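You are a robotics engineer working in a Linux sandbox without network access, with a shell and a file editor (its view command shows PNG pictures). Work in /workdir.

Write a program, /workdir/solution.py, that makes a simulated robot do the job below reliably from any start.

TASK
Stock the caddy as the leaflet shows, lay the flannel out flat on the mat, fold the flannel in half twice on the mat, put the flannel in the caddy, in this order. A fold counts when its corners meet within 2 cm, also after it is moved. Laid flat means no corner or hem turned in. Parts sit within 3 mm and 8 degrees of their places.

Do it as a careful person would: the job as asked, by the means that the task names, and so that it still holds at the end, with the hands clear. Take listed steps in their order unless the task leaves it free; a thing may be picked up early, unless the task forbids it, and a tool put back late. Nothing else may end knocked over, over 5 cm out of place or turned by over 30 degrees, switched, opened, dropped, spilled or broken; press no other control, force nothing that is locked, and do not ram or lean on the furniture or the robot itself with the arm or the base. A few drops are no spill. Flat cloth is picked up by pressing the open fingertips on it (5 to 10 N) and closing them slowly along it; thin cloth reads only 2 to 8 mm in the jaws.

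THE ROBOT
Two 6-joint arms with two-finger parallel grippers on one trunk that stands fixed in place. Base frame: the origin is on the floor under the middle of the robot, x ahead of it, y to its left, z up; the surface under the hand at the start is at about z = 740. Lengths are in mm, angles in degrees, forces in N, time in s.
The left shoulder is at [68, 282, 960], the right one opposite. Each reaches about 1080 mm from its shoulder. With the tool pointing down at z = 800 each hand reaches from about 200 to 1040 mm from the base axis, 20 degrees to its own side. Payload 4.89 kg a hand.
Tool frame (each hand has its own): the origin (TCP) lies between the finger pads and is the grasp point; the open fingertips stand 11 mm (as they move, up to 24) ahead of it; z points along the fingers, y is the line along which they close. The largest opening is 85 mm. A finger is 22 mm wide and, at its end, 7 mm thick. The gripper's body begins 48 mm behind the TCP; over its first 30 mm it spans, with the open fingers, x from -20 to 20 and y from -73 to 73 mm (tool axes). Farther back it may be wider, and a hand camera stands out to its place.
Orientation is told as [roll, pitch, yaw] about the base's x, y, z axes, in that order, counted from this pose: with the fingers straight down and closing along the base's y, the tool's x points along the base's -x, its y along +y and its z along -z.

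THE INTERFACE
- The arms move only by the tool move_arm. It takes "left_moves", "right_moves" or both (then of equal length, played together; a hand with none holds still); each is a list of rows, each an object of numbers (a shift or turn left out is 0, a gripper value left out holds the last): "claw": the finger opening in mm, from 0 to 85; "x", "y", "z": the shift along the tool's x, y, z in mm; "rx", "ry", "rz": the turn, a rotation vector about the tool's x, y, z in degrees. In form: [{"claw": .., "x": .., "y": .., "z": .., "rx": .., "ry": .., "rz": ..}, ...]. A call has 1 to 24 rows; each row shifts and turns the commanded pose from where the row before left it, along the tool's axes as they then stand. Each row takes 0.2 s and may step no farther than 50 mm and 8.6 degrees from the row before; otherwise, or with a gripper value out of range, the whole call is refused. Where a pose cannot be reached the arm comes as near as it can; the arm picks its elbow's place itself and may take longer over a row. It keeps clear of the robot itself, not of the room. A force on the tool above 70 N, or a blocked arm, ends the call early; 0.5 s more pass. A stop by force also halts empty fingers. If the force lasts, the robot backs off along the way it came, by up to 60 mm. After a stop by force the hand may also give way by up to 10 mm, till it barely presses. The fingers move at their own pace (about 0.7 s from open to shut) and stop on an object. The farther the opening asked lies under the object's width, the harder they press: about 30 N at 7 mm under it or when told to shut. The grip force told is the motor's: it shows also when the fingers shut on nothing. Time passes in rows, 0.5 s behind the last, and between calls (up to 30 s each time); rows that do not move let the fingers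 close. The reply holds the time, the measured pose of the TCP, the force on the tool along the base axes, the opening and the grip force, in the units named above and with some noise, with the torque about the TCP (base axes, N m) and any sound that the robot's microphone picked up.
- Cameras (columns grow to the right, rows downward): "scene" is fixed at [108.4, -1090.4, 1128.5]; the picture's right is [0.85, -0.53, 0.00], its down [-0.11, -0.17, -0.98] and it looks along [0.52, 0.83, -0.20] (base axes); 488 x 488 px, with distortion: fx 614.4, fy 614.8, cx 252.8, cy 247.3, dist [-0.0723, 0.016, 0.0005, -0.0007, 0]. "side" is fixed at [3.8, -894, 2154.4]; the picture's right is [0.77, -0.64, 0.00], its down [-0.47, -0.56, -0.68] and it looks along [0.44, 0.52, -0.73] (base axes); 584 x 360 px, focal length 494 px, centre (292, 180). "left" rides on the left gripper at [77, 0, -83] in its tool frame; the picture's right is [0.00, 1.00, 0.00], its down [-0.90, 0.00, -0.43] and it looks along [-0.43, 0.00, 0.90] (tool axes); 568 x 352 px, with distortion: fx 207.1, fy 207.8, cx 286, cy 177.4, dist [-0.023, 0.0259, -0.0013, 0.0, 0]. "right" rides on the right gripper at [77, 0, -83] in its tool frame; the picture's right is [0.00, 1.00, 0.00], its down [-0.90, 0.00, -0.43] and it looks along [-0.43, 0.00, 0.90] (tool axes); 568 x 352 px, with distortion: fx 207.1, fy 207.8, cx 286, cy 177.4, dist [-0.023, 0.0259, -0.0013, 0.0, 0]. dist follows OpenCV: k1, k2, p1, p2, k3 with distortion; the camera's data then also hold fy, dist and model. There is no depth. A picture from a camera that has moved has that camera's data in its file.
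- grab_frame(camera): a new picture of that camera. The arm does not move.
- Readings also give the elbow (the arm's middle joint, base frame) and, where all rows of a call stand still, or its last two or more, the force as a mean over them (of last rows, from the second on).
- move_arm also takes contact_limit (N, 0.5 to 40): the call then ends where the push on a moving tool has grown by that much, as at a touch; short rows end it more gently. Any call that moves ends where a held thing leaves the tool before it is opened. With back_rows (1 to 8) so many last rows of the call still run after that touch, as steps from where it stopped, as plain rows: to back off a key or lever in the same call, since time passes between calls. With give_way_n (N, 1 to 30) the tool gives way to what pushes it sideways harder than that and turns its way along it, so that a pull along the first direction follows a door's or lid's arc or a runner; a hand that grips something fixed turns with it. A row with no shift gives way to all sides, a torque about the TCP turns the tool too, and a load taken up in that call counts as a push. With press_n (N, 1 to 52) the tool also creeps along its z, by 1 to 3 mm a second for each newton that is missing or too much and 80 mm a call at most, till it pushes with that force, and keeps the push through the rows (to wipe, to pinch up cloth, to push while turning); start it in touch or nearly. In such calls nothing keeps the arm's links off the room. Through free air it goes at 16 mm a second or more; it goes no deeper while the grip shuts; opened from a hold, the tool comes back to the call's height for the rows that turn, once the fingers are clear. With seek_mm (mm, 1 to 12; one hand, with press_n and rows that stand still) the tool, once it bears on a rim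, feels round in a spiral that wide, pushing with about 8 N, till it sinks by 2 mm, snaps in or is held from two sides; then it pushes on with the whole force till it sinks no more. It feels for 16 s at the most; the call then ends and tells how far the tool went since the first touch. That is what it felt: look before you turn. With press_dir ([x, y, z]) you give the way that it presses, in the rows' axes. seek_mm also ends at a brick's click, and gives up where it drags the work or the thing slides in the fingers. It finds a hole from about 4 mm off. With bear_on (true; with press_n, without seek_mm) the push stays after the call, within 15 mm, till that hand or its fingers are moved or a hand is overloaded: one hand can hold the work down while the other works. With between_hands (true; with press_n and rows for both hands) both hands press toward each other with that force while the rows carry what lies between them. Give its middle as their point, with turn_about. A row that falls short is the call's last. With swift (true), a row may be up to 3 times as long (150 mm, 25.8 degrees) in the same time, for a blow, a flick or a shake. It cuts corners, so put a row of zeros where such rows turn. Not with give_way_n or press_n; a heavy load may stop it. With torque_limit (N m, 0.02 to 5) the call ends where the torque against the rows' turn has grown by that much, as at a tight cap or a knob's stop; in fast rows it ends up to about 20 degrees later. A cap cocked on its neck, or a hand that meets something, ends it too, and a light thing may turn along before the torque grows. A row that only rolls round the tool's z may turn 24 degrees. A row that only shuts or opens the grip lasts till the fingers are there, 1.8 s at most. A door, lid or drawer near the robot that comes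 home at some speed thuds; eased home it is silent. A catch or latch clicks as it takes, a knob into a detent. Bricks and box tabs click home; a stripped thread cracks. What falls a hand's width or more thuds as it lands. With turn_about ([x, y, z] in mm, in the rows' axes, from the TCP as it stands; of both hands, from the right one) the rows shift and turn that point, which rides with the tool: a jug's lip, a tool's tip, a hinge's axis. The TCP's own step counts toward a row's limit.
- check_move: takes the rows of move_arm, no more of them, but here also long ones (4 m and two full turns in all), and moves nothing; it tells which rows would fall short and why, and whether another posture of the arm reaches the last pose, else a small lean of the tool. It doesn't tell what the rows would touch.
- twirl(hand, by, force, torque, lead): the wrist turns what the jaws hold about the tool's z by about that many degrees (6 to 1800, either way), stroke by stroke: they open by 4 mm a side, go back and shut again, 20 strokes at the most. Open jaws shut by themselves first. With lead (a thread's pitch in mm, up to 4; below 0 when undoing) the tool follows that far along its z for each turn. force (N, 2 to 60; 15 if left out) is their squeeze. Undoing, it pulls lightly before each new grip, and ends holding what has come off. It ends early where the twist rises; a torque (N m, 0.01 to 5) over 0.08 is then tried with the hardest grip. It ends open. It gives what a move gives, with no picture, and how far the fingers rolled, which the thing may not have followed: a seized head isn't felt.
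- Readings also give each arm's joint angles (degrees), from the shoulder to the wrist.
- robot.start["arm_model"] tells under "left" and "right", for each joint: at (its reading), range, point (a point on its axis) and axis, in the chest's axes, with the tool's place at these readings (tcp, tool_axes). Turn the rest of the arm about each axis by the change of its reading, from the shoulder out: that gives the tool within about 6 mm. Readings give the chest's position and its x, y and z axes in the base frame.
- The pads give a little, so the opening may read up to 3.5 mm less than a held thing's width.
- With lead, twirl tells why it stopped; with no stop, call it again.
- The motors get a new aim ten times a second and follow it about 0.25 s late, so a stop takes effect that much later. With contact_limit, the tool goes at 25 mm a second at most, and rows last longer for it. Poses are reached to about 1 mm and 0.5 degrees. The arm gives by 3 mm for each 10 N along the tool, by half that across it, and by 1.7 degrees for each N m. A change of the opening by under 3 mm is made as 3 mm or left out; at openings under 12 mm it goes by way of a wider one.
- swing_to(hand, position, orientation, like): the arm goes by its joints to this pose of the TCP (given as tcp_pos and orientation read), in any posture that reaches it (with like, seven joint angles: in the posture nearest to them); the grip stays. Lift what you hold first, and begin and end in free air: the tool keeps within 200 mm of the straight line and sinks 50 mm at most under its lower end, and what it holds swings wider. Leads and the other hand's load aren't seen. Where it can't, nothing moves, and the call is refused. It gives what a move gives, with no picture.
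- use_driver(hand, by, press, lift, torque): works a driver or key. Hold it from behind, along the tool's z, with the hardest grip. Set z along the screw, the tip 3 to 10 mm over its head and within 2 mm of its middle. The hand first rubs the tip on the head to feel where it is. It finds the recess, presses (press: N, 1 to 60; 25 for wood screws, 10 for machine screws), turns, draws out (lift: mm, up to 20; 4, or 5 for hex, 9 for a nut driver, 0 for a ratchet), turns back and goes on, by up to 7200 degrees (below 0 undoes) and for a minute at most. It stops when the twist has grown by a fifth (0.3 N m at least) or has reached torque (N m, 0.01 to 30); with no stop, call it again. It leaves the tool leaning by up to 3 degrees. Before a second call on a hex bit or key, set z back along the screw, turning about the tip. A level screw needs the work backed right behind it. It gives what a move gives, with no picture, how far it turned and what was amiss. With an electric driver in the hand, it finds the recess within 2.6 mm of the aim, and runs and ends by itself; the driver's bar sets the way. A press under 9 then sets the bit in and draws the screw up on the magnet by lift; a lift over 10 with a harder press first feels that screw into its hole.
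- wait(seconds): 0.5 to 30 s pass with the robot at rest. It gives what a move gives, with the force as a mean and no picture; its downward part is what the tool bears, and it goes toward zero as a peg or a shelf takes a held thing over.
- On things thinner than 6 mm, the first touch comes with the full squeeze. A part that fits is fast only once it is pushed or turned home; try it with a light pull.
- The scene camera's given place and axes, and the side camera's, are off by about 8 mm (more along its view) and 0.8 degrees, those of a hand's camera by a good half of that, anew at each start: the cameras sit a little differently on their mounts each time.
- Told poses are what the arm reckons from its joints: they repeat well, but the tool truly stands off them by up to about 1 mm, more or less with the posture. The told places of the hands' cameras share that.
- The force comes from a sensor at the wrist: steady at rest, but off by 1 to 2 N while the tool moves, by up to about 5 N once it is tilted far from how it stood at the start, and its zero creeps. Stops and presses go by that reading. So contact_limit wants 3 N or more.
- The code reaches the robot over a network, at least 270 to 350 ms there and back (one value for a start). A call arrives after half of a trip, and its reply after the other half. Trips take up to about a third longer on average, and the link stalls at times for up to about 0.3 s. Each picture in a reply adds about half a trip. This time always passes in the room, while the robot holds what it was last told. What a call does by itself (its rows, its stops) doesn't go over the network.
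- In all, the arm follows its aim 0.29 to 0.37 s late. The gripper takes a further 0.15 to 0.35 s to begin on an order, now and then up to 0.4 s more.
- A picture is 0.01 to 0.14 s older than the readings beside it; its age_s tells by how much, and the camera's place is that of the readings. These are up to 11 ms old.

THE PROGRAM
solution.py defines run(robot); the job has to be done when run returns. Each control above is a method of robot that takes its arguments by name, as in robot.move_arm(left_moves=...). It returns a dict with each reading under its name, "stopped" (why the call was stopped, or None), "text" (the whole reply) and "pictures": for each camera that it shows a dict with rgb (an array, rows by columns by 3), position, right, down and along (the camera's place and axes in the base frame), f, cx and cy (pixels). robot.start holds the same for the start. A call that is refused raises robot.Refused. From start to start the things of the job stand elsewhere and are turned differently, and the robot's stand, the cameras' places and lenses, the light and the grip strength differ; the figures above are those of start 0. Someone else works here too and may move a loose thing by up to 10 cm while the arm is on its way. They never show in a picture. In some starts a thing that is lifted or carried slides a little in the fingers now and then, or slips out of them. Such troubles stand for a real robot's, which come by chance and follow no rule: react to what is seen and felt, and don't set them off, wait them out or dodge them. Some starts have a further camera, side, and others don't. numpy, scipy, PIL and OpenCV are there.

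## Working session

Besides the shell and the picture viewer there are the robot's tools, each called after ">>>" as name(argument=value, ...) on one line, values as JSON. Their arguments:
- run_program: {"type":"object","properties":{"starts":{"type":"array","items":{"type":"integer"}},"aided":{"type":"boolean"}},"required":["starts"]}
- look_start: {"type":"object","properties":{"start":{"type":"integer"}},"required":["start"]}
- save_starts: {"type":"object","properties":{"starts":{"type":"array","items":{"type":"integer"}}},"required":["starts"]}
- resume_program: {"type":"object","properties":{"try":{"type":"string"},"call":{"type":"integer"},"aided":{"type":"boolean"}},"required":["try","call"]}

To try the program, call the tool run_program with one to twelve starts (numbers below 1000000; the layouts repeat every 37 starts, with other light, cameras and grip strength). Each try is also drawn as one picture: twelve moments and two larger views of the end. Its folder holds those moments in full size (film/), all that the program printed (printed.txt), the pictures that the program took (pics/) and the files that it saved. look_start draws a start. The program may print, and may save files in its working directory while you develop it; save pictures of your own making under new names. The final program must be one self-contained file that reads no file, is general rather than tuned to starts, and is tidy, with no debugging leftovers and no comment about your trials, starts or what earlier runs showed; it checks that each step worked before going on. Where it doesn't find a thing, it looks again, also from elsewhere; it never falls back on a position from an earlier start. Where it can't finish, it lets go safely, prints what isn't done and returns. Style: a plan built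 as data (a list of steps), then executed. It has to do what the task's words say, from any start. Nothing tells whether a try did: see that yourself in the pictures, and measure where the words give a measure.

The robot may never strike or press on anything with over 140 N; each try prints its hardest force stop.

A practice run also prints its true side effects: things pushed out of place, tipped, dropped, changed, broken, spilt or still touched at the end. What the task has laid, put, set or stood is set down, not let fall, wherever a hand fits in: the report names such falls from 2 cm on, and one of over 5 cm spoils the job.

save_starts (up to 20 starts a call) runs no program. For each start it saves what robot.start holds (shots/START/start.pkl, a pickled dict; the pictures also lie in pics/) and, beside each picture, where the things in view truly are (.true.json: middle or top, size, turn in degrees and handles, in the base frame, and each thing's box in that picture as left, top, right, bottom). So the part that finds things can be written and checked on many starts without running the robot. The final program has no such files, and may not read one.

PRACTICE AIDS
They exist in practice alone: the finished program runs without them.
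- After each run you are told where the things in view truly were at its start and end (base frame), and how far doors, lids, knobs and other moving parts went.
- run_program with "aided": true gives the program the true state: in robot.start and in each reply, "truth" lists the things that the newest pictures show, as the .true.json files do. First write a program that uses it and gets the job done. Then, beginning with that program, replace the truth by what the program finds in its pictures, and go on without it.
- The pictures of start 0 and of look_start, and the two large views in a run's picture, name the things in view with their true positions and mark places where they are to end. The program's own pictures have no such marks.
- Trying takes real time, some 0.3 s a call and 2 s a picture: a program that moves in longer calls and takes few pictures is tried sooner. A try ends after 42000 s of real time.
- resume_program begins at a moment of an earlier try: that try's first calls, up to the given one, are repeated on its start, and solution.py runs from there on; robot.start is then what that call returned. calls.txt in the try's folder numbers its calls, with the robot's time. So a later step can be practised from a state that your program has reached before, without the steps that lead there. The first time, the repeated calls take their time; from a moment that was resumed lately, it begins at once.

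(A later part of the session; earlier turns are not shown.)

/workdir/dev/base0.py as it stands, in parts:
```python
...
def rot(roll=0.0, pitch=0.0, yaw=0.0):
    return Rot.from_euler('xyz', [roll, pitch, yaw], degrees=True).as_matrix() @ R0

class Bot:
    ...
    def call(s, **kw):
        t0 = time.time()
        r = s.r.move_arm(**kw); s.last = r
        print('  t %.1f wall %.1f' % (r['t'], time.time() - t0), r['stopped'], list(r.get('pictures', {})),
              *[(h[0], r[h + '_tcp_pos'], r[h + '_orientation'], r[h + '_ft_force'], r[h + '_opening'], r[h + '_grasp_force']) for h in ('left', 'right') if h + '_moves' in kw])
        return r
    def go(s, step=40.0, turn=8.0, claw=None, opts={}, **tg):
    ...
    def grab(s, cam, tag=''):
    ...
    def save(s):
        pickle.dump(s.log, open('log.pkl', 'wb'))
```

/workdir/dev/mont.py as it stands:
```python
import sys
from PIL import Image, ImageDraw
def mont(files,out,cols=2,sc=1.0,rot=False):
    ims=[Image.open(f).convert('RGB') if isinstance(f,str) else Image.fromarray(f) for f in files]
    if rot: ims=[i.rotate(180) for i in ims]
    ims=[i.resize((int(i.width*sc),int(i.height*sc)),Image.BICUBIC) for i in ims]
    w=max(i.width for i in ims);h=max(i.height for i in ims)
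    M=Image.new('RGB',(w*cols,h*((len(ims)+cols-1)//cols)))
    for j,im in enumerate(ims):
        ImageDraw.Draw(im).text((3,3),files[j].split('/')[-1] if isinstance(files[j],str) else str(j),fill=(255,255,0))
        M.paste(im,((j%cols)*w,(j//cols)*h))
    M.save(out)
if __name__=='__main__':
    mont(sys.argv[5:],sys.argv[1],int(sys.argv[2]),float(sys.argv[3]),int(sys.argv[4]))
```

View /workdir/v/a.png

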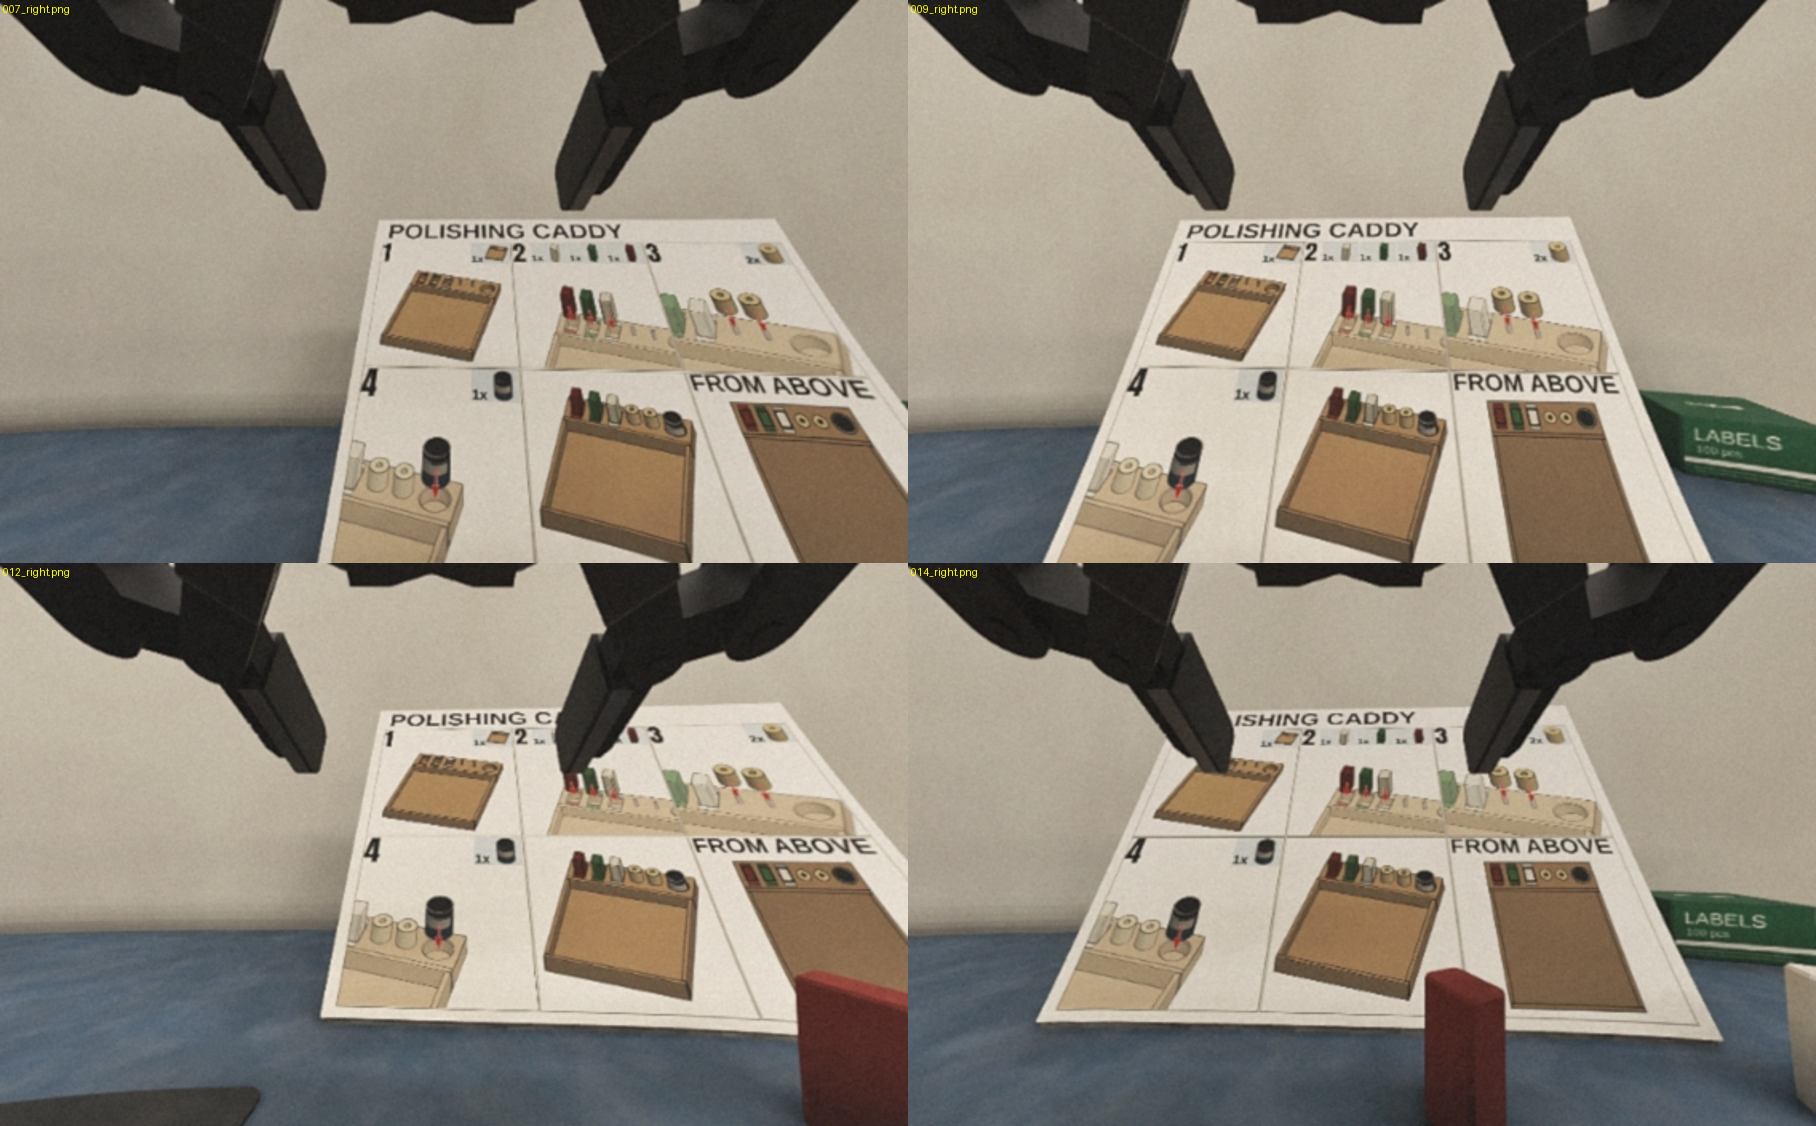

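View /workdir/v/b.png

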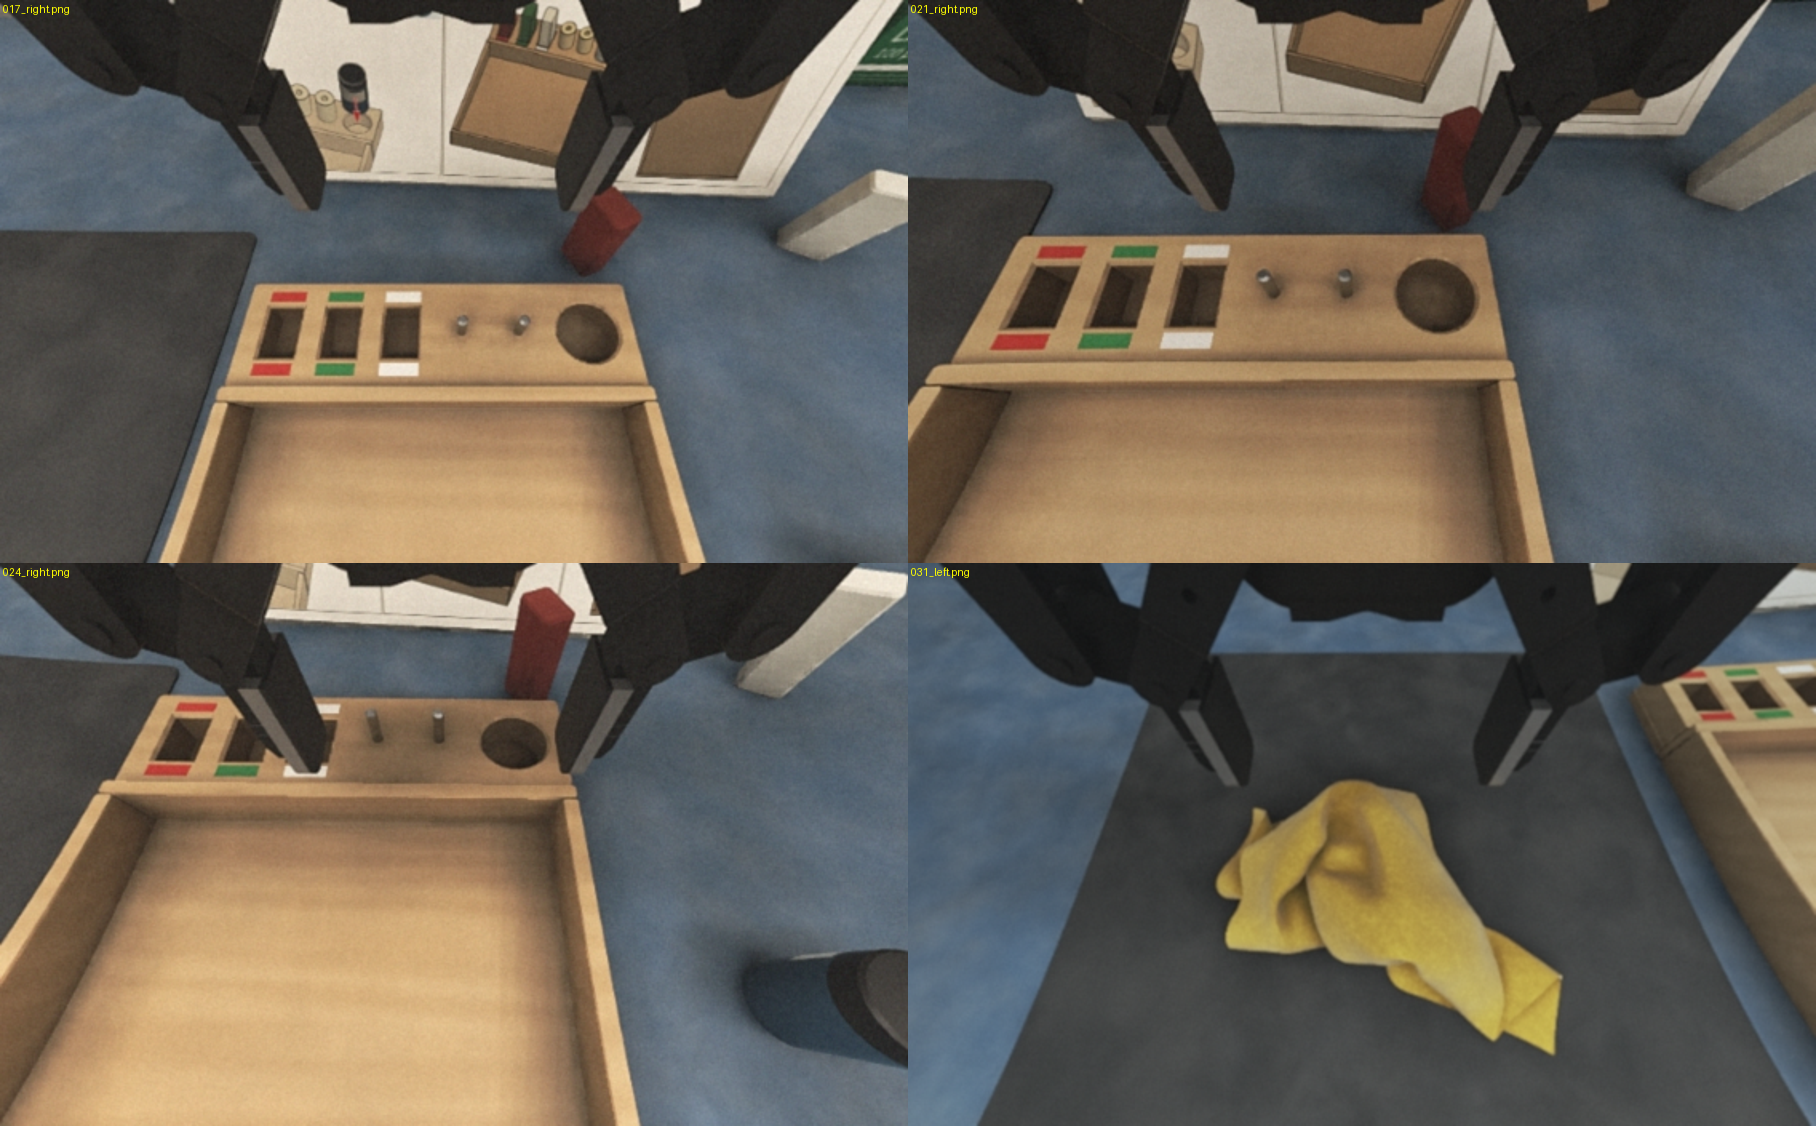

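```bash
cd /workdir; cat >> dev/base0.py <<'EOF'
    def truth(s, cam='scene'):
        r = s.r.grab_frame(camera=cam)
        T = {t['name']: t for t in r['truth']}
        f = T.get('flannel')
        if f: print('  TRUE', f['own_corners'], f['top_z'], f['lies_open'])
        return f
    def still(s, h, n=2, claws=None, **opts):
        rows = [dict(x=0.0) for _ in range(n)] if claws is None else [dict(claw=float(c)) for c in claws]
        return s.call(**{h + '_moves': rows}, **opts)
EOF
cat dev/base0.py > solution.py; cat >> solution.py <<'EOF'

def run(robot):
    b = Bot(robot)
    T = {t['name']: t for t in robot.start['truth']}
    for w in (85, 40, 20, 0):
        b.go(left=([680, 450, 780], rot()), claw=dict(left=w)); b.still('left', 3)
        b.go(left=([680, 450, 745], rot()), step=3, opts=dict(contact_limit=4)); b.still('left', 3)
    b.go(left=([680, 450, 850], rot()), claw=dict(left=35))
    c = np.array(T['flannel']['own_corners'][2])
    R = rot(0, 0, -40)
    p = c + [8, 8, 0]
    b.go(left=([p[0], p[1], 850], R))
    b.go(left=([p[0], p[1], 775], R)); b.grab('left')
    b.go(left=([p[0], p[1], 755], R), step=3, opts=dict(contact_limit=4))
    b.still('left', 3, press_n=7)
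    b.still('left', claws=[32, 29, 26, 23, 20, 17, 14, 11, 8, 5, 0, 0, 0], press_n=7); b.grab('left')
    b.go(left=([p[0], p[1], 850], R), step=15); b.grab('left'); b.truth()
    b.go(left=([750, 300, 1200], R), step=30); b.grab('left'); b.truth(); b.grab('side')
    b.go(right=([600, -50, 950], rot(0, -70, 70))); b.grab('right')
    b.go(left=([750, 300, 1200], rot(0, 0, 20)), step=30); b.grab('right'); b.truth()
    b.go(left=([750, 300, 1200], rot(0, 0, 80)), step=30); b.grab('right'); b.truth()
    b.go(left=([900, 430, 1130], rot(0, -20, 40)), step=30); b.truth()
    b.go(left=([640, 170, 775], rot(0, 0, 40)), step=20); b.truth(); b.grab('left')
    b.still('left', claws=[30, 30, 30])
    b.go(left=([740, 300, 1000], rot(0, 0, 0)), step=40); b.truth(); b.grab('left')
    b.save()
EOF
```

```text
(no output)
```

>>> run_program(starts=[0], aided=true)

```text
start 0: the program ran to its end; ended at 79 s after 49 calls; force stops 0; side effects: none; picture: runs/004_start0/film.png
truly, at the start (base frame, mm): red compound stick middle [948.0, -148.0, 771.0], turned -65.0 degrees; green compound stick middle [664.0, -268.0, 771.0], turned -72.0 degrees; white compound stick middle [961.0, -320.0, 771.0], turned -30.0 degrees; felt drum middle [656.0, -342.0, 754.0], turned 177.0 degrees; felt drum middle [773.0, -389.0, 754.0], turned -153.0 degrees; polish pot middle [752.0, -249.0, 764.0], turned 49.0 degrees; flannel middle [728.0, 316.0, 763.0], its own corners [[791.0, 393.0, 751.0], [718.0, 330.0, 743.0], [642.0, 215.0, 743.0], [773.0, 291.0, 744.0]], 18% lying open; mat top [783.0, 305.0, 742.0], turned -90.0 degrees; caddy top [731.0, -40.0, 746.0], turned -90.0 degrees; polishing caddy middle [763.0, -40.0, 764.0], turned -90.0 degrees
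truly, at the end (base frame, mm): red compound stick middle [948.0, -148.0, 771.0], turned -65.0 degrees; green compound stick middle [664.0, -268.0, 771.0], turned -72.0 degrees; white compound stick middle [961.0, -320.0, 771.0], turned -30.0 degrees; felt drum middle [656.0, -342.0, 754.0], turned 177.0 degrees; felt drum middle [773.0, -389.0, 754.0], turned -153.0 degrees; polish pot middle [752.0, -249.0, 764.0], turned 49.0 degrees; flannel middle [724.0, 313.0, 762.0], its own corners [[790.0, 392.0, 750.0], [718.0, 330.0, 743.0], [642.0, 214.0, 743.0], [772.0, 291.0, 743.0]], 19% lying open; mat top [783.0, 305.0, 742.0], turned -90.0 degrees; caddy top [731.0, -40.0, 746.0], turned -90.0 degrees; polishing caddy middle [763.0, -40.0, 764.0], turned -90.0 degrees
.7, 0.1, 6.3], 35.3, 0.4)
  t 43.1 wall 31.5 None [] ('l', [651.0, 224.0, 768.5], [0.0, 0.1, -39.8], [-0.8, 2.6, 6.8], 0.0, 24.4)
  grab left  wall 3.8 ['stopped', 'text', 'taken', 'truth']
  t 45.8 wall 12.6 None [] ('l', [649.3, 222.3, 846.5], [0.0, 0.0, -39.8], [-0.6, 0.1, -0.4], 0.0, 24.1)
  grab left  wall 1.8 ['stopped', 'text', 'taken', 'truth']
  TRUE [[790.0, 392.0, 750.0], [718.0, 330.0, 743.0], [642.0, 214.0, 743.0], [772.0, 291.0, 743.0]] 801.0 0.19
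  t 50.2 wall 7.1 None [] ('l', [751.1, 300.7, 1199.8], [0.0, 0.0, -40.3], [0.0, 0.1, -0.2], 0.0, 23.7)
  grab left  wall 1.3 ['stopped', 'text', 'taken', 'truth']
  TRUE [[790.0, 392.0, 750.0], [718.0, 330.0, 743.0], [642.0, 214.0, 743.0], [772.0, 291.0, 743.0]] 801.0 0.19
  grab side  wall 1.5 ['stopped', 'text', 'taken', 'truth']
  t 54.9 wall 5.8 None [] ('r', [599.7, -50.0, 950.3], [-0.1, -69.8, 69.9], [-0.3, 3.3, -4.1], 85.3, 0.0)
  grab right  wall 1.6 ['stopped', 'text', 'taken', 'truth']
  t 57.9 wall 5.0 None [] ('l', [750.7, 299.8, 1200.0], [0.1, 0.1, 19.9], [0.0, -0.3, -0.6], 0.0, 24.1)
  grab right  wall 1.8 ['stopped', 'text', 'taken', 'truth']
  TRUE [[790.0, 392.0, 750.0], [718.0, 330.0, 743.0], [642.0, 214.0, 743.0], [772.0, 291.0, 743.0]] 801.0 0.19
  t 61.4 wall 4.3 None [] ('l', [749.9, 300.2, 1200.1], [-0.2, 0.2, 80.0], [-0.1, -0.5, 0.1], 0.0, 23.9)
  grab right  wall 1.4 ['stopped', 'text', 'taken', 'truth']
  TRUE [[790.0, 392.0, 750.0], [718.0, 330.0, 743.0], [642.0, 214.0, 743.0], [772.0, 291.0, 743.0]] 801.0 0.19
  t 64.9 wall 5.0 None [] ('l', [899.4, 430.5, 1129.3], [0.0, -19.7, 40.1], [0.5, -0.2, -0.3], 0.0, 23.9)
  TRUE [[790.0, 392.0, 750.0], [718.0, 330.0, 743.0], [642.0, 214.0, 743.0], [772.0, 291.0, 743.0]] 801.0 0.19
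  t 71.1 wall 10.1 None [] ('l', [660.4, 189.5, 801.5], [-0.1, -1.9, 40.3], [0.3, -0.3, -0.3], 0.0, 23.8)
  t 72.5 wall 2.7 None [] ('l', [640.7, 170.2, 774.1], [0.0, -0.4, 40.3], [-0.6, -0.3, -0.1], 0.0, 24.1)
  TRUE [[790.0, 392.0, 750.0], [718.0, 330.0, 743.0], [642.0, 214.0, 743.0], [772.0, 291.0, 743.0]] 801.0 0.19
  grab left  wall 1.6 ['stopped', 'text', 'taken', 'truth']
  t 75.5 wall 2.9 None [] ('l', [640.7, 170.4, 774.2], [0.0, -0.4, 40.3], [-0.1, -0.1, 0.1], 29.9, 0.0)
  t 77.9 wall 3.4 None [] ('l', [741.6, 299.9, 1000.2], [-0.3, 0.0, -0.4], [-0.7, 0.0, -0.1], 29.9, 0.1)
  TRUE [[790.0, 392.0, 750.0], [718.0, 330.0, 743.0], [642.0, 214.0, 743.0], [772.0, 291.0, 743.0]] 801.0 0.19
  grab left  wall 1.6 ['stopped', 'text', 'taken', 'truth']
```

```bash
cd /workdir; head -24 runs/004_start0/printed.txt; P=runs/004_start0/pics; ls $P | grep png | head -12; python3 dev/mont.py v/a.png 3 1 1 $(ls $P/*left.png | sed -n 2,4p)
```

```text
  t 2.2 wall 4.5 None [] ('l', [679.7, 450.3, 779.7], [-0.1, 0.0, 0.0], [-0.1, -0.5, 0.0], 85.3, 0.1)
  t 3.8 wall 2.5 None [] ('l', [679.6, 450.2, 779.8], [-0.1, 0.0, 0.0], [-0.2, -0.9, 0.3], 85.3, 0.0)
  t 7.0 wall 4.9 stopped in row 12 (left hand): the force on the tool changed by as much as was asked; the commanded pose now lies on the row's line, as far along as the tool got [] ('l', [679.2, 450.3, 752.7], [-0.1, 0.0, 0.0], [-0.7, 0.1, 1.2], 85.3, 0.2)
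  t 8.5 wall 3.0 None [] ('l', [679.3, 450.4, 752.7], [-0.1, 0.0, 0.0], [-0.7, 0.5, 0.3], 85.3, 0.1)
  t 10.3 wall 3.0 None [] ('l', [680.2, 449.9, 779.7], [0.3, 0.2, 0.0], [0.1, -0.3, -0.8], 40.3, 0.1)
  t 11.9 wall 2.5 None [] ('l', [680.2, 449.9, 779.7], [0.3, 0.2, 0.0], [-0.2, -0.3, -0.9], 40.3, 0.1)
  t 14.3 wall 3.7 stopped in row 8 (left hand): the force on the tool changed by as much as was asked; the commanded pose now lies on the row's line, as far along as the tool got [] ('l', [680.7, 449.8, 764.3], [0.0, -0.2, 0.0], [0.0, 0.7, 1.4], 40.3, 0.1)
  t 15.8 wall 3.1 None [] ('l', [680.7, 449.7, 764.4], [0.0, -0.2, 0.0], [-0.1, 0.6, 0.7], 40.3, 0.0)
  t 17.7 wall 2.6 None [] ('l', [679.5, 450.5, 779.7], [0.0, -0.2, 0.0], [-0.5, 0.1, -1.1], 20.5, 0.1)
  t 19.2 wall 2.0 None [] ('l', [679.5, 450.5, 779.7], [0.0, -0.2, 0.0], [-0.3, 0.0, -1.2], 20.5, 0.0)
  t 21.5 wall 3.2 stopped in row 7 (left hand): the force on the tool changed by as much as was asked; the commanded pose now lies on the row's line, as far along as the tool got [] ('l', [679.6, 450.3, 766.0], [0.2, 0.2, 0.0], [0.0, 0.2, 0.9], 20.5, 0.4)
  t 23.0 wall 3.1 None [] ('l', [679.6, 450.3, 766.0], [0.3, 0.2, 0.0], [-0.4, 0.3, -0.5], 20.5, 0.1)
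  t 24.8 wall 3.2 None [] ('l', [680.2, 450.0, 780.4], [-0.4, 0.1, 0.0], [-0.1, -0.7, -0.7], 0.0, 20.9)
  t 26.4 wall 2.5 None [] ('l', [680.2, 450.0, 780.4], [-0.4, 0.1, 0.0], [0.4, -0.7, -1.0], 0.0, 21.5)
  t 28.7 wall 3.6 stopped in row 7 (left hand): the force on the tool changed by as much as was asked; the commanded pose now lies on the row's line, as far along as the tool got [] ('l', [680.4, 449.9, 765.8], [0.0, -0.1, 0.0], [0.2, 0.0, 1.4], 0.0, 21.5)
  t 30.3 wall 3.6 None [] ('l', [680.4, 449.9, 765.8], [0.0, -0.2, 0.0], [0.4, 0.2, 0.8], 0.0, 21.4)
  t 31.8 wall 2.9 None [] ('l', [679.7, 450.0, 849.9], [-0.1, 0.3, 0.0], [-0.7, 0.7, 0.3], 34.9, 0.1)
  t 34.2 wall 4.0 None [] ('l', [649.9, 222.7, 850.0], [0.2, -0.1, -40.1], [-0.4, 0.2, -0.1], 34.9, 0.1)
  t 35.6 wall 3.6 None [] ('l', [650.2, 223.0, 775.1], [0.1, -0.1, -40.0], [-0.3, 0.6, 0.4], 34.9, 0.0)
  grab left  wall 2.7 ['stopped', 'text', 'taken', 'truth']
  t 37.8 wall 10.3 stopped in row 5 (left hand): the force on the tool changed by as much as was asked; the commanded pose now lies on the row's line, as far along as the tool got [] ('l', [650.2, 223.1, 768.3], [0.2, 0.0, -40.0], [-0.3, -0.4, 2.2], 34.9, 0.2)
  t 39.4 wall 9.3 None [] ('l', [650.4, 223.2, 767.6], [0.4, -0.1, -40.0], [-0.7, 0.1, 6.3], 35.3, 0.4)
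  t 43.1 wall 31.5 None [] ('l', [651.0, 224.0, 768.5], [0.0, 0.1, -39.8], [-0.8, 2.6, 6.8], 0.0, 24.4)
  grab left  wall 3.8 ['stopped', 'text', 'taken', 'truth']
000_left.png
000_right.png
000_scene.png
000_side.png
025_left.png
030_left.png
033_left.png
034_scene.png
036_left.png
037_scene.png
038_side.png
040_right.png
```

View /workdir/v/a.png

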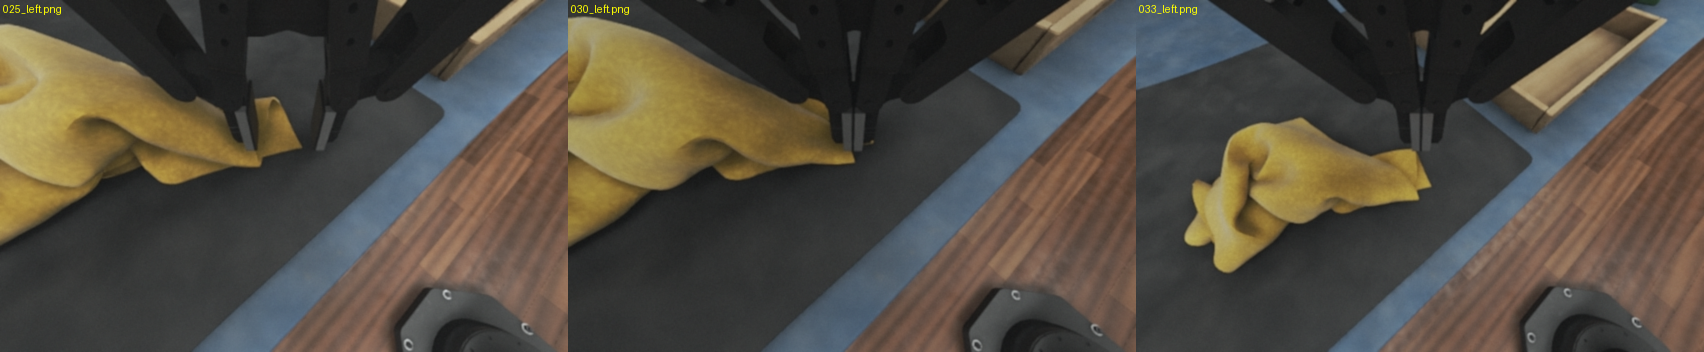

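```bash
cd /workdir; cat dev/base0.py > solution.py; cat >> solution.py <<'EOF'

def run(robot):
    b = Bot(robot)
    T = {t['name']: t for t in robot.start['truth']}
    p = np.array(T['flannel']['centre'])
    R = rot()
    b.go(left=([p[0], p[1], 850], R), claw=dict(left=70))
    b.go(left=([p[0], p[1], 780], R), step=15); b.grab('left')
    b.still('left', claws=[55, 40, 25, 10, 0, 0, 0]); b.grab('left')
    b.go(left=([p[0], p[1], 850], R), step=20); b.grab('left'); b.truth()
    b.go(left=([750, 300, 1100], R), step=30); b.grab('left'); b.truth(); b.grab('side')
    b.go(right=([600, -50, 950], rot(0, -70, 70))); b.grab('right')
    b.go(left=([750, 300, 1100], rot(0, 0, 60)), step=30); b.grab('right'); b.truth()
    b.save()
EOF
```

```text
(no output)
```

>>> run_program(starts=[0,4,5,10], aided=true)

```text
start 0: the program ran to its end; ended at 24 s after 17 calls; force stops 0; side effects: pk flannel is still touched; picture: runs/005_start0/film.png
truly, at the start (base frame, mm): red compound stick middle [948.0, -148.0, 771.0], turned -65.0 degrees; green compound stick middle [664.0, -268.0, 771.0], turned -72.0 degrees; white compound stick middle [961.0, -320.0, 771.0], turned -30.0 degrees; felt drum middle [656.0, -342.0, 754.0], turned 177.0 degrees; felt drum middle [773.0, -389.0, 754.0], turned -153.0 degrees; polish pot middle [752.0, -249.0, 764.0], turned 49.0 degrees; flannel middle [728.0, 316.0, 763.0], its own corners [[791.0, 393.0, 751.0], [718.0, 330.0, 743.0], [642.0, 215.0, 743.0], [773.0, 291.0, 744.0]], 18% lying open; mat top [783.0, 305.0, 742.0], turned -90.0 degrees; caddy top [731.0, -40.0, 746.0], turned -90.0 degrees; polishing caddy middle [763.0, -40.0, 764.0], turned -90.0 degrees
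truly, at the end (base frame, mm): red compound stick middle [948.0, -148.0, 771.0], turned -65.0 degrees; green compound stick middle [664.0, -268.0, 771.0], turned -72.0 degrees; white compound stick middle [961.0, -320.0, 771.0], turned -30.0 degrees; felt drum middle [656.0, -342.0, 754.0], turned 177.0 degrees; felt drum middle [773.0, -389.0, 754.0], turned -153.0 degrees; polish pot middle [752.0, -249.0, 764.0], turned 49.0 degrees; flannel middle [751.0, 303.0, 1054.0], its own corners [[734.0, 373.0, 1000.0], [764.0, 307.0, 968.0], [734.0, 262.0, 966.0], [780.0, 347.0, 1033.0]], 10% lying open; mat top [783.0, 305.0, 742.0], turned -90.0 degrees; caddy top [731.0, -40.0, 746.0], turned -90.0 degrees; polishing caddy middle [763.0, -40.0, 764.0], turned -90.0 degrees
  t 1.6 wall 2.5 None [] ('l', [727.5, 316.3, 849.2], [-0.1, 0.1, 0.0], [-0.7, 0.7, 0.8], 70.6, 0.1)
  t 3.6 wall 8.2 None [] ('l', [728.2, 316.3, 780.9], [-0.1, 0.0, 0.0], [-0.1, -0.3, 0.2], 70.6, 0.0)
  grab left  wall 3.7 ['stopped', 'text', 'taken', 'truth']
  t 8.9 wall 77.4 None [] ('l', [728.4, 315.5, 783.9], [-0.1, -0.2, 0.1], [-1.3, -0.4, 6.6], 8.6, 28.7)
  grab left  wall 7.4 ['stopped', 'text', 'taken', 'truth']
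  t 11.1 wall 33.0 None [] ('l', [727.5, 316.7, 846.3], [0.2, 0.3, 0.1], [-0.1, 0.2, -0.6], 7.2, 25.4)
  grab left  wall 6.2 ['stopped', 'text', 'taken', 'truth']
  TRUE [[785.0, 373.0, 754.0], [719.0, 329.0, 743.0], [667.0, 257.0, 743.0], [786.0, 313.0, 780.0]] 860.0 0.12
  t 14.8 wall 43.8 None [] ('l', [749.9, 299.7, 1100.7], [0.2, 0.0, -0.4], [-0.7, 0.6, -0.7], 7.2, 25.4)
  grab left  wall 4.9 ['stopped', 'text', 'taken', 'truth']
  TRUE [[807.0, 353.0, 1005.0], [762.0, 295.0, 971.0], [709.0, 293.0, 968.0], [808.0, 295.0, 1034.0]] 1114.0 0.11
  grab side  wall 6.0 ['stopped', 'text', 'taken', 'truth']
  t 19.4 wall 43.2 None [] ('r', [600.0, -49.9, 950.2], [0.5, -69.8, 69.5], [-0.9, 3.2, -4.7], 85.3, 0.1)
  grab right  wall 4.0 ['stopped', 'text', 'taken', 'truth']
  t 22.5 wall 30.2 None [] ('l', [749.8, 299.4, 1100.2], [-0.2, 0.0, 60.4], [-0.1, -0.2, -0.3], 7.2, 24.3)
  grab right  wall 5.5 ['stopped', 'text', 'taken', 'truth']
  TRUE [[734.0, 373.0, 1000.0], [764.0, 307.0, 968.0], [734.0, 262.0, 966.0], [780.0, 347.0, 1033.0]] 1115.0 0.1

start 4: the program ran to its end; ended at 25 s after 17 calls; force stops 0; side effects: pk flannel is still touched; picture: runs/005_start4/film.png
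truly, at the start (base frame, mm): red compound stick middle [980.0, -183.0, 771.0], turned 144.0 degrees; green compound stick middle [863.0, -263.0, 771.0], turned 2.0 degrees; white compound stick middle [802.0, -292.0, 771.0], turned 154.0 degrees; felt drum middle [970.0, -234.0, 754.0], turned 25.0 degrees; felt drum middle [690.0, -247.0, 754.0], turned 138.0 degrees; polish pot middle [803.0, -220.0, 764.0], turned 147.0 degrees; flannel middle [836.0, 269.0, 766.0], its own corners [[852.0, 360.0, 757.0], [815.0, 272.0, 743.0], [830.0, 161.0, 743.0], [898.0, 264.0, 743.0]], 17% lying open; mat top [783.0, 305.0, 742.0], turned -90.0 degrees; caddy top [731.0, -40.0, 746.0], turned -90.0 degrees; polishing caddy middle [763.0, -40.0, 764.0], turned -90.0 degrees
truly, at the end (base frame, mm): red compound stick middle [980.0, -183.0, 771.0], turned 144.0 degrees; green compound stick middle [863.0, -263.0, 771.0], turned 2.0 degrees; white compound stick middle [802.0, -292.0, 771.0], turned 154.0 degrees; felt drum middle [970.0, -234.0, 754.0], turned 25.0 degrees; felt drum middle [690.0, -247.0, 754.0], turned 138.0 degrees; polish pot middle [803.0, -220.0, 764.0], turned 147.0 degrees; flannel middle [749.0, 301.0, 1067.0], its own corners [[720.0, 343.0, 1035.0], [741.0, 281.0, 1052.0], [786.0, 279.0, 997.0], [763.0, 387.0, 1043.0]], 10% lying open; mat top [783.0, 305.0, 742.0], turned -90.0 degrees; caddy top [731.0, -40.0, 746.0], turned -90.0 degrees; polishing caddy middle [763.0, -40.0, 764.0], turned -90.0 degrees
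  t 2.4 wall 3.4 None [] ('l', [836.1, 268.9, 849.3], [0.0, 0.1, 0.0], [-0.2, -0.4, 0.3], 70.4, 0.1)
  t 4.4 wall 8.7 None [] ('l', [836.4, 269.3, 781.4], [0.0, 0.0, 0.0], [-0.3, -0.8, 0.8], 70.4, 0.7)
  grab left  wall 4.7 ['stopped', 'text', 'taken', 'truth']
  t 9.5 wall 81.6 None [] ('l', [836.3, 269.9, 783.8], [0.3, 0.0, 0.1], [-0.5, 1.1, 6.9], 12.8, 31.2)
  grab left  wall 9.5 ['stopped', 'text', 'taken', 'truth']
  t 11.8 wall 43.3 None [] ('l', [836.1, 268.8, 847.1], [-0.1, 0.1, 0.1], [-0.3, -0.6, -0.7], 11.6, 26.2)
  grab left  wall 7.4 ['stopped', 'text', 'taken', 'truth']
  TRUE [[860.0, 316.0, 785.0], [814.0, 266.0, 802.0], [835.0, 219.0, 749.0], [919.0, 284.0, 789.0]] 867.0 0.11
  t 15.6 wall 45.6 None [] ('l', [749.1, 300.9, 1099.7], [-0.1, -0.1, -0.4], [-0.2, -0.4, -0.9], 11.6, 26.0)
  grab left  wall 6.8 ['stopped', 'text', 'taken', 'truth']
  TRUE [[774.0, 348.0, 1038.0], [728.0, 298.0, 1054.0], [748.0, 252.0, 1001.0], [833.0, 315.0, 1042.0]] 1119.0 0.11
  grab side  wall 6.6 ['stopped', 'text', 'taken', 'truth']
  t 20.6 wall 43.2 None [] ('r', [599.9, -49.8, 950.6], [0.1, -69.9, 69.8], [2.8, 0.5, 1.1], 85.2, 0.0)
  grab right  wall 4.5 ['stopped', 'text', 'taken', 'truth']
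  t 23.7 wall 39.4 None [] ('l', [750.0, 299.9, 1099.7], [-0.1, -0.1, 60.3], [-0.2, -0.8, -1.6], 11.2, 25.0)
  grab right  wall 6.5 ['stopped', 'text', 'taken', 'truth']
  TRUE [[720.0, 343.0, 1035.0], [741.0, 281.0, 1052.0], [786.0, 279.0, 997.0], [763.0, 387.0, 1043.0]] 1119.0 0.1

start 5: the program ran to its end; ended at 23 s after 17 calls; force stops 0; side effects: pk flannel is still touched; picture: runs/005_start5/film.png
truly, at the start (base frame, mm): red compound stick middle [929.0, -338.0, 771.0], turned -156.0 degrees; green compound stick middle [868.0, -216.0, 771.0], turned -56.0 degrees; white compound stick middle [985.0, -230.0, 771.0], turned -13.0 degrees; felt drum middle [805.0, -299.0, 754.0], turned -82.0 degrees; felt drum middle [948.0, -98.0, 754.0], turned -110.0 degrees; polish pot middle [752.0, -233.0, 764.0], turned -27.0 degrees; flannel middle [751.0, 295.0, 764.0], its own corners [[819.0, 372.0, 752.0], [745.0, 318.0, 743.0], [708.0, 209.0, 743.0], [783.0, 252.0, 743.0]], 16% lying open; caddy top [731.0, -40.0, 746.0], turned -90.0 degrees; polishing caddy middle [763.0, -40.0, 764.0], turned -90.0 degrees
truly, at the end (base frame, mm): red compound stick middle [929.0, -338.0, 771.0], turned -156.0 degrees; green compound stick middle [868.0, -216.0, 771.0], turned -56.0 degrees; white compound stick middle [985.0, -230.0, 771.0], turned -13.0 degrees; felt drum middle [805.0, -299.0, 754.0], turned -82.0 degrees; felt drum middle [948.0, -98.0, 754.0], turned -110.0 degrees; polish pot middle [752.0, -233.0, 764.0], turned -27.0 degrees; flannel middle [751.0, 292.0, 1035.0], its own corners [[728.0, 316.0, 937.0], [783.0, 259.0, 914.0], [750.0, 254.0, 992.0], [768.0, 324.0, 1031.0]], 9% lying open; mat top [783.0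, 305.0, 742.0], turned -90.0 degrees; caddy top [731.0, -40.0, 746.0], turned -90.0 degrees; polishing caddy middle [763.0, -40.0, 764.0], turned -90.0 degrees
  t 2.0 wall 2.9 None [] ('l', [751.3, 295.7, 850.8], [0.0, 0.0, 0.0], [0.5, -0.2, -0.2], 70.3, 0.1)
  t 3.9 wall 8.0 None [] ('l', [750.5, 295.0, 779.6], [0.0, 0.0, 0.0], [1.0, -0.3, 0.6], 70.3, 0.7)
  grab left  wall 3.0 ['stopped', 'text', 'taken', 'truth']
  t 8.3 wall 60.2 None [] ('l', [750.7, 294.6, 781.7], [0.0, -0.2, 0.0], [-0.2, -0.7, 5.8], 8.1, 20.4)
  grab left  wall 5.8 ['stopped', 'text', 'taken', 'truth']
  t 10.6 wall 33.8 None [] ('l', [751.3, 295.3, 847.6], [0.1, 0.2, 0.0], [0.3, 0.1, -0.6], 7.0, 18.7)
  grab left  wall 7.0 ['stopped', 'text', 'taken', 'truth']
  TRUE [[797.0, 374.0, 743.0], [745.0, 319.0, 743.0], [712.0, 263.0, 744.0], [792.0, 293.0, 779.0]] 854.0 0.12
  t 14.3 wall 51.8 None [] ('l', [749.8, 300.7, 1099.6], [0.1, 0.2, 0.0], [0.6, -0.1, -0.3], 7.0, 18.9)
  grab left  wall 5.8 ['stopped', 'text', 'taken', 'truth']
  TRUE [[751.0, 327.0, 937.0], [729.0, 251.0, 914.0], [710.0, 279.0, 992.0], [780.0, 298.0, 1031.0]] 1106.0 0.09
  grab side  wall 7.5 ['stopped', 'text', 'taken', 'truth']
  t 19.3 wall 49.8 None [] ('r', [599.9, -49.3, 950.4], [0.1, -70.1, 70.0], [-0.6, -1.7, 1.0], 85.1, 0.1)
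  grab right  wall 5.1 ['stopped', 'text', 'taken', 'truth']
  t 22.3 wall 30.5 None [] ('l', [750.4, 300.0, 1100.0], [-0.2, 0.1, 60.2], [1.5, -0.1, 0.1], 6.7, 18.1)
  grab right  wall 4.7 ['stopped', 'text', 'taken', 'truth']
  TRUE [[728.0, 316.0, 937.0], [783.0, 260.0, 914.0], [750.0, 254.0, 992.0], [768.0, 325.0, 1031.0]] 1106.0 0.09

start 10: the program ran to its end; ended at 23 s after 17 calls; force stops 0; side effects: pk flannel is still touched; picture: runs/005_start10/film.png
truly, at the start (base frame, mm): red compound stick middle [631.0, -331.0, 771.0], turned 86.0 degrees; green compound stick middle [890.0, -193.0, 771.0], turned 121.0 degrees; white compound stick middle [874.0, -315.0, 771.0], turned 121.0 degrees; felt drum middle [639.0, -286.0, 754.0], turned -7.0 degrees; felt drum middle [740.0, -253.0, 754.0], turned -66.0 degrees; polish pot middle [623.0, -213.0, 764.0], turned 167.0 degrees; flannel middle [712.0, 326.0, 766.0], its own corners [[763.0, 411.0, 743.0], [699.0, 344.0, 743.0], [661.0, 221.0, 743.0], [763.0, 305.0, 743.0]], 18% lying open; mat top [783.0, 305.0, 742.0], turned -90.0 degrees; caddy top [731.0, -40.0, 746.0], turned -90.0 degrees; polishing caddy middle [763.0, -40.0, 764.0], turned -90.0 degrees
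truly, at the end (base frame, mm): red compound stick middle [631.0, -331.0, 771.0], turned 86.0 degrees; green compound stick middle [890.0, -193.0, 771.0], turned 121.0 degrees; white compound stick middle [874.0, -315.0, 771.0], turned 121.0 degrees; felt drum middle [639.0, -286.0, 754.0], turned -7.0 degrees; felt drum middle [740.0, -253.0, 754.0], turned -66.0 degrees; polish pot middle [623.0, -213.0, 764.0], turned 167.0 degrees; flannel middle [752.0, 299.0, 1052.0], its own corners [[751.0, 354.0, 1000.0], [760.0, 267.0, 949.0], [758.0, 257.0, 981.0], [789.0, 359.0, 1026.0]], 11% lying open; mat top [783.0, 305.0, 742.0], turned -90.0 degrees; caddy top [731.0, -40.0, 746.0], turned -90.0 degrees; polishing caddy middle [763.0, -40.0, 764.0], turned -90.0 degrees
  t 2.2 wall 2.9 None [] ('l', [711.2, 326.2, 849.2], [-0.1, 0.1, 0.0], [-0.1, 0.1, 0.0], 70.3, 0.0)
  t 4.2 wall 7.8 None [] ('l', [712.7, 326.0, 780.7], [-0.1, 0.0, 0.0], [-0.1, 0.0, 0.8], 70.3, 0.2)
  grab left  wall 4.0 ['stopped', 'text', 'taken', 'truth']
  t 8.2 wall 57.1 None [] ('l', [712.5, 325.6, 782.7], [0.0, 0.0, 0.0], [-0.7, -1.4, 4.3], 9.6, 24.4)
  grab left  wall 7.1 ['stopped', 'text', 'taken', 'truth']
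  t 10.4 wall 32.5 None [] ('l', [712.0, 326.4, 847.8], [0.2, 0.1, 0.0], [0.1, 0.0, -0.7], 8.1, 20.9)
  grab left  wall 5.9 ['stopped', 'text', 'taken', 'truth']
  TRUE [[760.0, 364.0, 752.0], [699.0, 345.0, 743.0], [675.0, 267.0, 743.0], [784.0, 316.0, 777.0]] 861.0 0.12
  t 14.3 wall 57.8 None [] ('l', [749.0, 299.7, 1100.0], [-0.1, -0.3, 0.0], [-0.3, -0.8, -0.8], 8.1, 21.3)
  grab left  wall 6.3 ['stopped', 'text', 'taken', 'truth']
  TRUE [[801.0, 328.0, 1003.0], [727.0, 279.0, 949.0], [717.0, 273.0, 980.0], [818.0, 292.0, 1027.0]] 1114.0 0.11
  grab side  wall 7.3 ['stopped', 'text', 'taken', 'truth']
  t 19.1 wall 52.2 None [] ('r', [600.4, -49.9, 950.5], [0.3, -70.0, 69.6], [-0.3, -0.7, -0.1], 85.1, 0.0)
  grab right  wall 5.1 ['stopped', 'text', 'taken', 'truth']
  t 22.1 wall 31.7 None [] ('l', [750.1, 299.7, 1100.2], [0.0, 0.0, 59.9], [-0.3, -0.1, -0.3], 8.1, 21.1)
  grab right  wall 4.9 ['stopped', 'text', 'taken', 'truth']
  TRUE [[751.0, 355.0, 1000.0], [759.0, 267.0, 949.0], [757.0, 257.0, 981.0], [789.0, 359.0, 1027.0]] 1114.0 0.11
```

```bash
cd /workdir; for d in $(ls -dt runs/* | head -4); do echo $d; cat $d/printed.txt | grep -v grab | cut -c1-170; done
```

```text
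runs/005_start4
  t 2.4 wall 3.4 None [] ('l', [836.1, 268.9, 849.3], [0.0, 0.1, 0.0], [-0.2, -0.4, 0.3], 70.4, 0.1)
  t 4.4 wall 8.7 None [] ('l', [836.4, 269.3, 781.4], [0.0, 0.0, 0.0], [-0.3, -0.8, 0.8], 70.4, 0.7)
  t 9.5 wall 81.6 None [] ('l', [836.3, 269.9, 783.8], [0.3, 0.0, 0.1], [-0.5, 1.1, 6.9], 12.8, 31.2)
  t 11.8 wall 43.3 None [] ('l', [836.1, 268.8, 847.1], [-0.1, 0.1, 0.1], [-0.3, -0.6, -0.7], 11.6, 26.2)
  TRUE [[860.0, 316.0, 785.0], [814.0, 266.0, 802.0], [835.0, 219.0, 749.0], [919.0, 284.0, 789.0]] 867.0 0.11
  t 15.6 wall 45.6 None [] ('l', [749.1, 300.9, 1099.7], [-0.1, -0.1, -0.4], [-0.2, -0.4, -0.9], 11.6, 26.0)
  TRUE [[774.0, 348.0, 1038.0], [728.0, 298.0, 1054.0], [748.0, 252.0, 1001.0], [833.0, 315.0, 1042.0]] 1119.0 0.11
  t 20.6 wall 43.2 None [] ('r', [599.9, -49.8, 950.6], [0.1, -69.9, 69.8], [2.8, 0.5, 1.1], 85.2, 0.0)
  t 23.7 wall 39.4 None [] ('l', [750.0, 299.9, 1099.7], [-0.1, -0.1, 60.3], [-0.2, -0.8, -1.6], 11.2, 25.0)
  TRUE [[720.0, 343.0, 1035.0], [741.0, 281.0, 1052.0], [786.0, 279.0, 997.0], [763.0, 387.0, 1043.0]] 1119.0 0.1
runs/005_start10
  t 2.2 wall 2.9 None [] ('l', [711.2, 326.2, 849.2], [-0.1, 0.1, 0.0], [-0.1, 0.1, 0.0], 70.3, 0.0)
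  t 4.2 wall 7.8 None [] ('l', [712.7, 326.0, 780.7], [-0.1, 0.0, 0.0], [-0.1, 0.0, 0.8], 70.3, 0.2)
  t 8.2 wall 57.1 None [] ('l', [712.5, 325.6, 782.7], [0.0, 0.0, 0.0], [-0.7, -1.4, 4.3], 9.6, 24.4)
  t 10.4 wall 32.5 None [] ('l', [712.0, 326.4, 847.8], [0.2, 0.1, 0.0], [0.1, 0.0, -0.7], 8.1, 20.9)
  TRUE [[760.0, 364.0, 752.0], [699.0, 345.0, 743.0], [675.0, 267.0, 743.0], [784.0, 316.0, 777.0]] 861.0 0.12
  t 14.3 wall 57.8 None [] ('l', [749.0, 299.7, 1100.0], [-0.1, -0.3, 0.0], [-0.3, -0.8, -0.8], 8.1, 21.3)
  TRUE [[801.0, 328.0, 1003.0], [727.0, 279.0, 949.0], [717.0, 273.0, 980.0], [818.0, 292.0, 1027.0]] 1114.0 0.11
  t 19.1 wall 52.2 None [] ('r', [600.4, -49.9, 950.5], [0.3, -70.0, 69.6], [-0.3, -0.7, -0.1], 85.1, 0.0)
  t 22.1 wall 31.7 None [] ('l', [750.1, 299.7, 1100.2], [0.0, 0.0, 59.9], [-0.3, -0.1, -0.3], 8.1, 21.1)
  TRUE [[751.0, 355.0, 1000.0], [759.0, 267.0, 949.0], [757.0, 257.0, 981.0], [789.0, 359.0, 1027.0]] 1114.0 0.11
runs/005_start5
  t 2.0 wall 2.9 None [] ('l', [751.3, 295.7, 850.8], [0.0, 0.0, 0.0], [0.5, -0.2, -0.2], 70.3, 0.1)
  t 3.9 wall 8.0 None [] ('l', [750.5, 295.0, 779.6], [0.0, 0.0, 0.0], [1.0, -0.3, 0.6], 70.3, 0.7)
  t 8.3 wall 60.2 None [] ('l', [750.7, 294.6, 781.7], [0.0, -0.2, 0.0], [-0.2, -0.7, 5.8], 8.1, 20.4)
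  t 10.6 wall 33.8 None [] ('l', [751.3, 295.3, 847.6], [0.1, 0.2, 0.0], [0.3, 0.1, -0.6], 7.0, 18.7)
  TRUE [[797.0, 374.0, 743.0], [745.0, 319.0, 743.0], [712.0, 263.0, 744.0], [792.0, 293.0, 779.0]] 854.0 0.12
  t 14.3 wall 51.8 None [] ('l', [749.8, 300.7, 1099.6], [0.1, 0.2, 0.0], [0.6, -0.1, -0.3], 7.0, 18.9)
  TRUE [[751.0, 327.0, 937.0], [729.0, 251.0, 914.0], [710.0, 279.0, 992.0], [780.0, 298.0, 1031.0]] 1106.0 0.09
  t 19.3 wall 49.8 None [] ('r', [599.9, -49.3, 950.4], [0.1, -70.1, 70.0], [-0.6, -1.7, 1.0], 85.1, 0.1)
  t 22.3 wall 30.5 None [] ('l', [750.4, 300.0, 1100.0], [-0.2, 0.1, 60.2], [1.5, -0.1, 0.1], 6.7, 18.1)
  TRUE [[728.0, 316.0, 937.0], [783.0, 260.0, 914.0], [750.0, 254.0, 992.0], [768.0, 325.0, 1031.0]] 1106.0 0.09
runs/005_start0
  t 1.6 wall 2.5 None [] ('l', [727.5, 316.3, 849.2], [-0.1, 0.1, 0.0], [-0.7, 0.7, 0.8], 70.6, 0.1)
  t 3.6 wall 8.2 None [] ('l', [728.2, 316.3, 780.9], [-0.1, 0.0, 0.0], [-0.1, -0.3, 0.2], 70.6, 0.0)
  t 8.9 wall 77.4 None [] ('l', [728.4, 315.5, 783.9], [-0.1, -0.2, 0.1], [-1.3, -0.4, 6.6], 8.6, 28.7)
  t 11.1 wall 33.0 None [] ('l', [727.5, 316.7, 846.3], [0.2, 0.3, 0.1], [-0.1, 0.2, -0.6], 7.2, 25.4)
  TRUE [[785.0, 373.0, 754.0], [719.0, 329.0, 743.0], [667.0, 257.0, 743.0], [786.0, 313.0, 780.0]] 860.0 0.12
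  t 14.8 wall 43.8 None [] ('l', [749.9, 299.7, 1100.7], [0.2, 0.0, -0.4], [-0.7, 0.6, -0.7], 7.2, 25.4)
  TRUE [[807.0, 353.0, 1005.0], [762.0, 295.0, 971.0], [709.0, 293.0, 968.0], [808.0, 295.0, 1034.0]] 1114.0 0.11
  t 19.4 wall 43.2 None [] ('r', [600.0, -49.9, 950.2], [0.5, -69.8, 69.5], [-0.9, 3.2, -4.7], 85.3, 0.1)
  t 22.5 wall 30.2 None [] ('l', [749.8, 299.4, 1100.2], [-0.2, 0.0, 60.4], [-0.1, -0.2, -0.3], 7.2, 24.3)
  TRUE [[734.0, 373.0, 1000.0], [764.0, 307.0, 968.0], [734.0, 262.0, 966.0], [780.0, 347.0, 1033.0]] 1115.0 0.1
```

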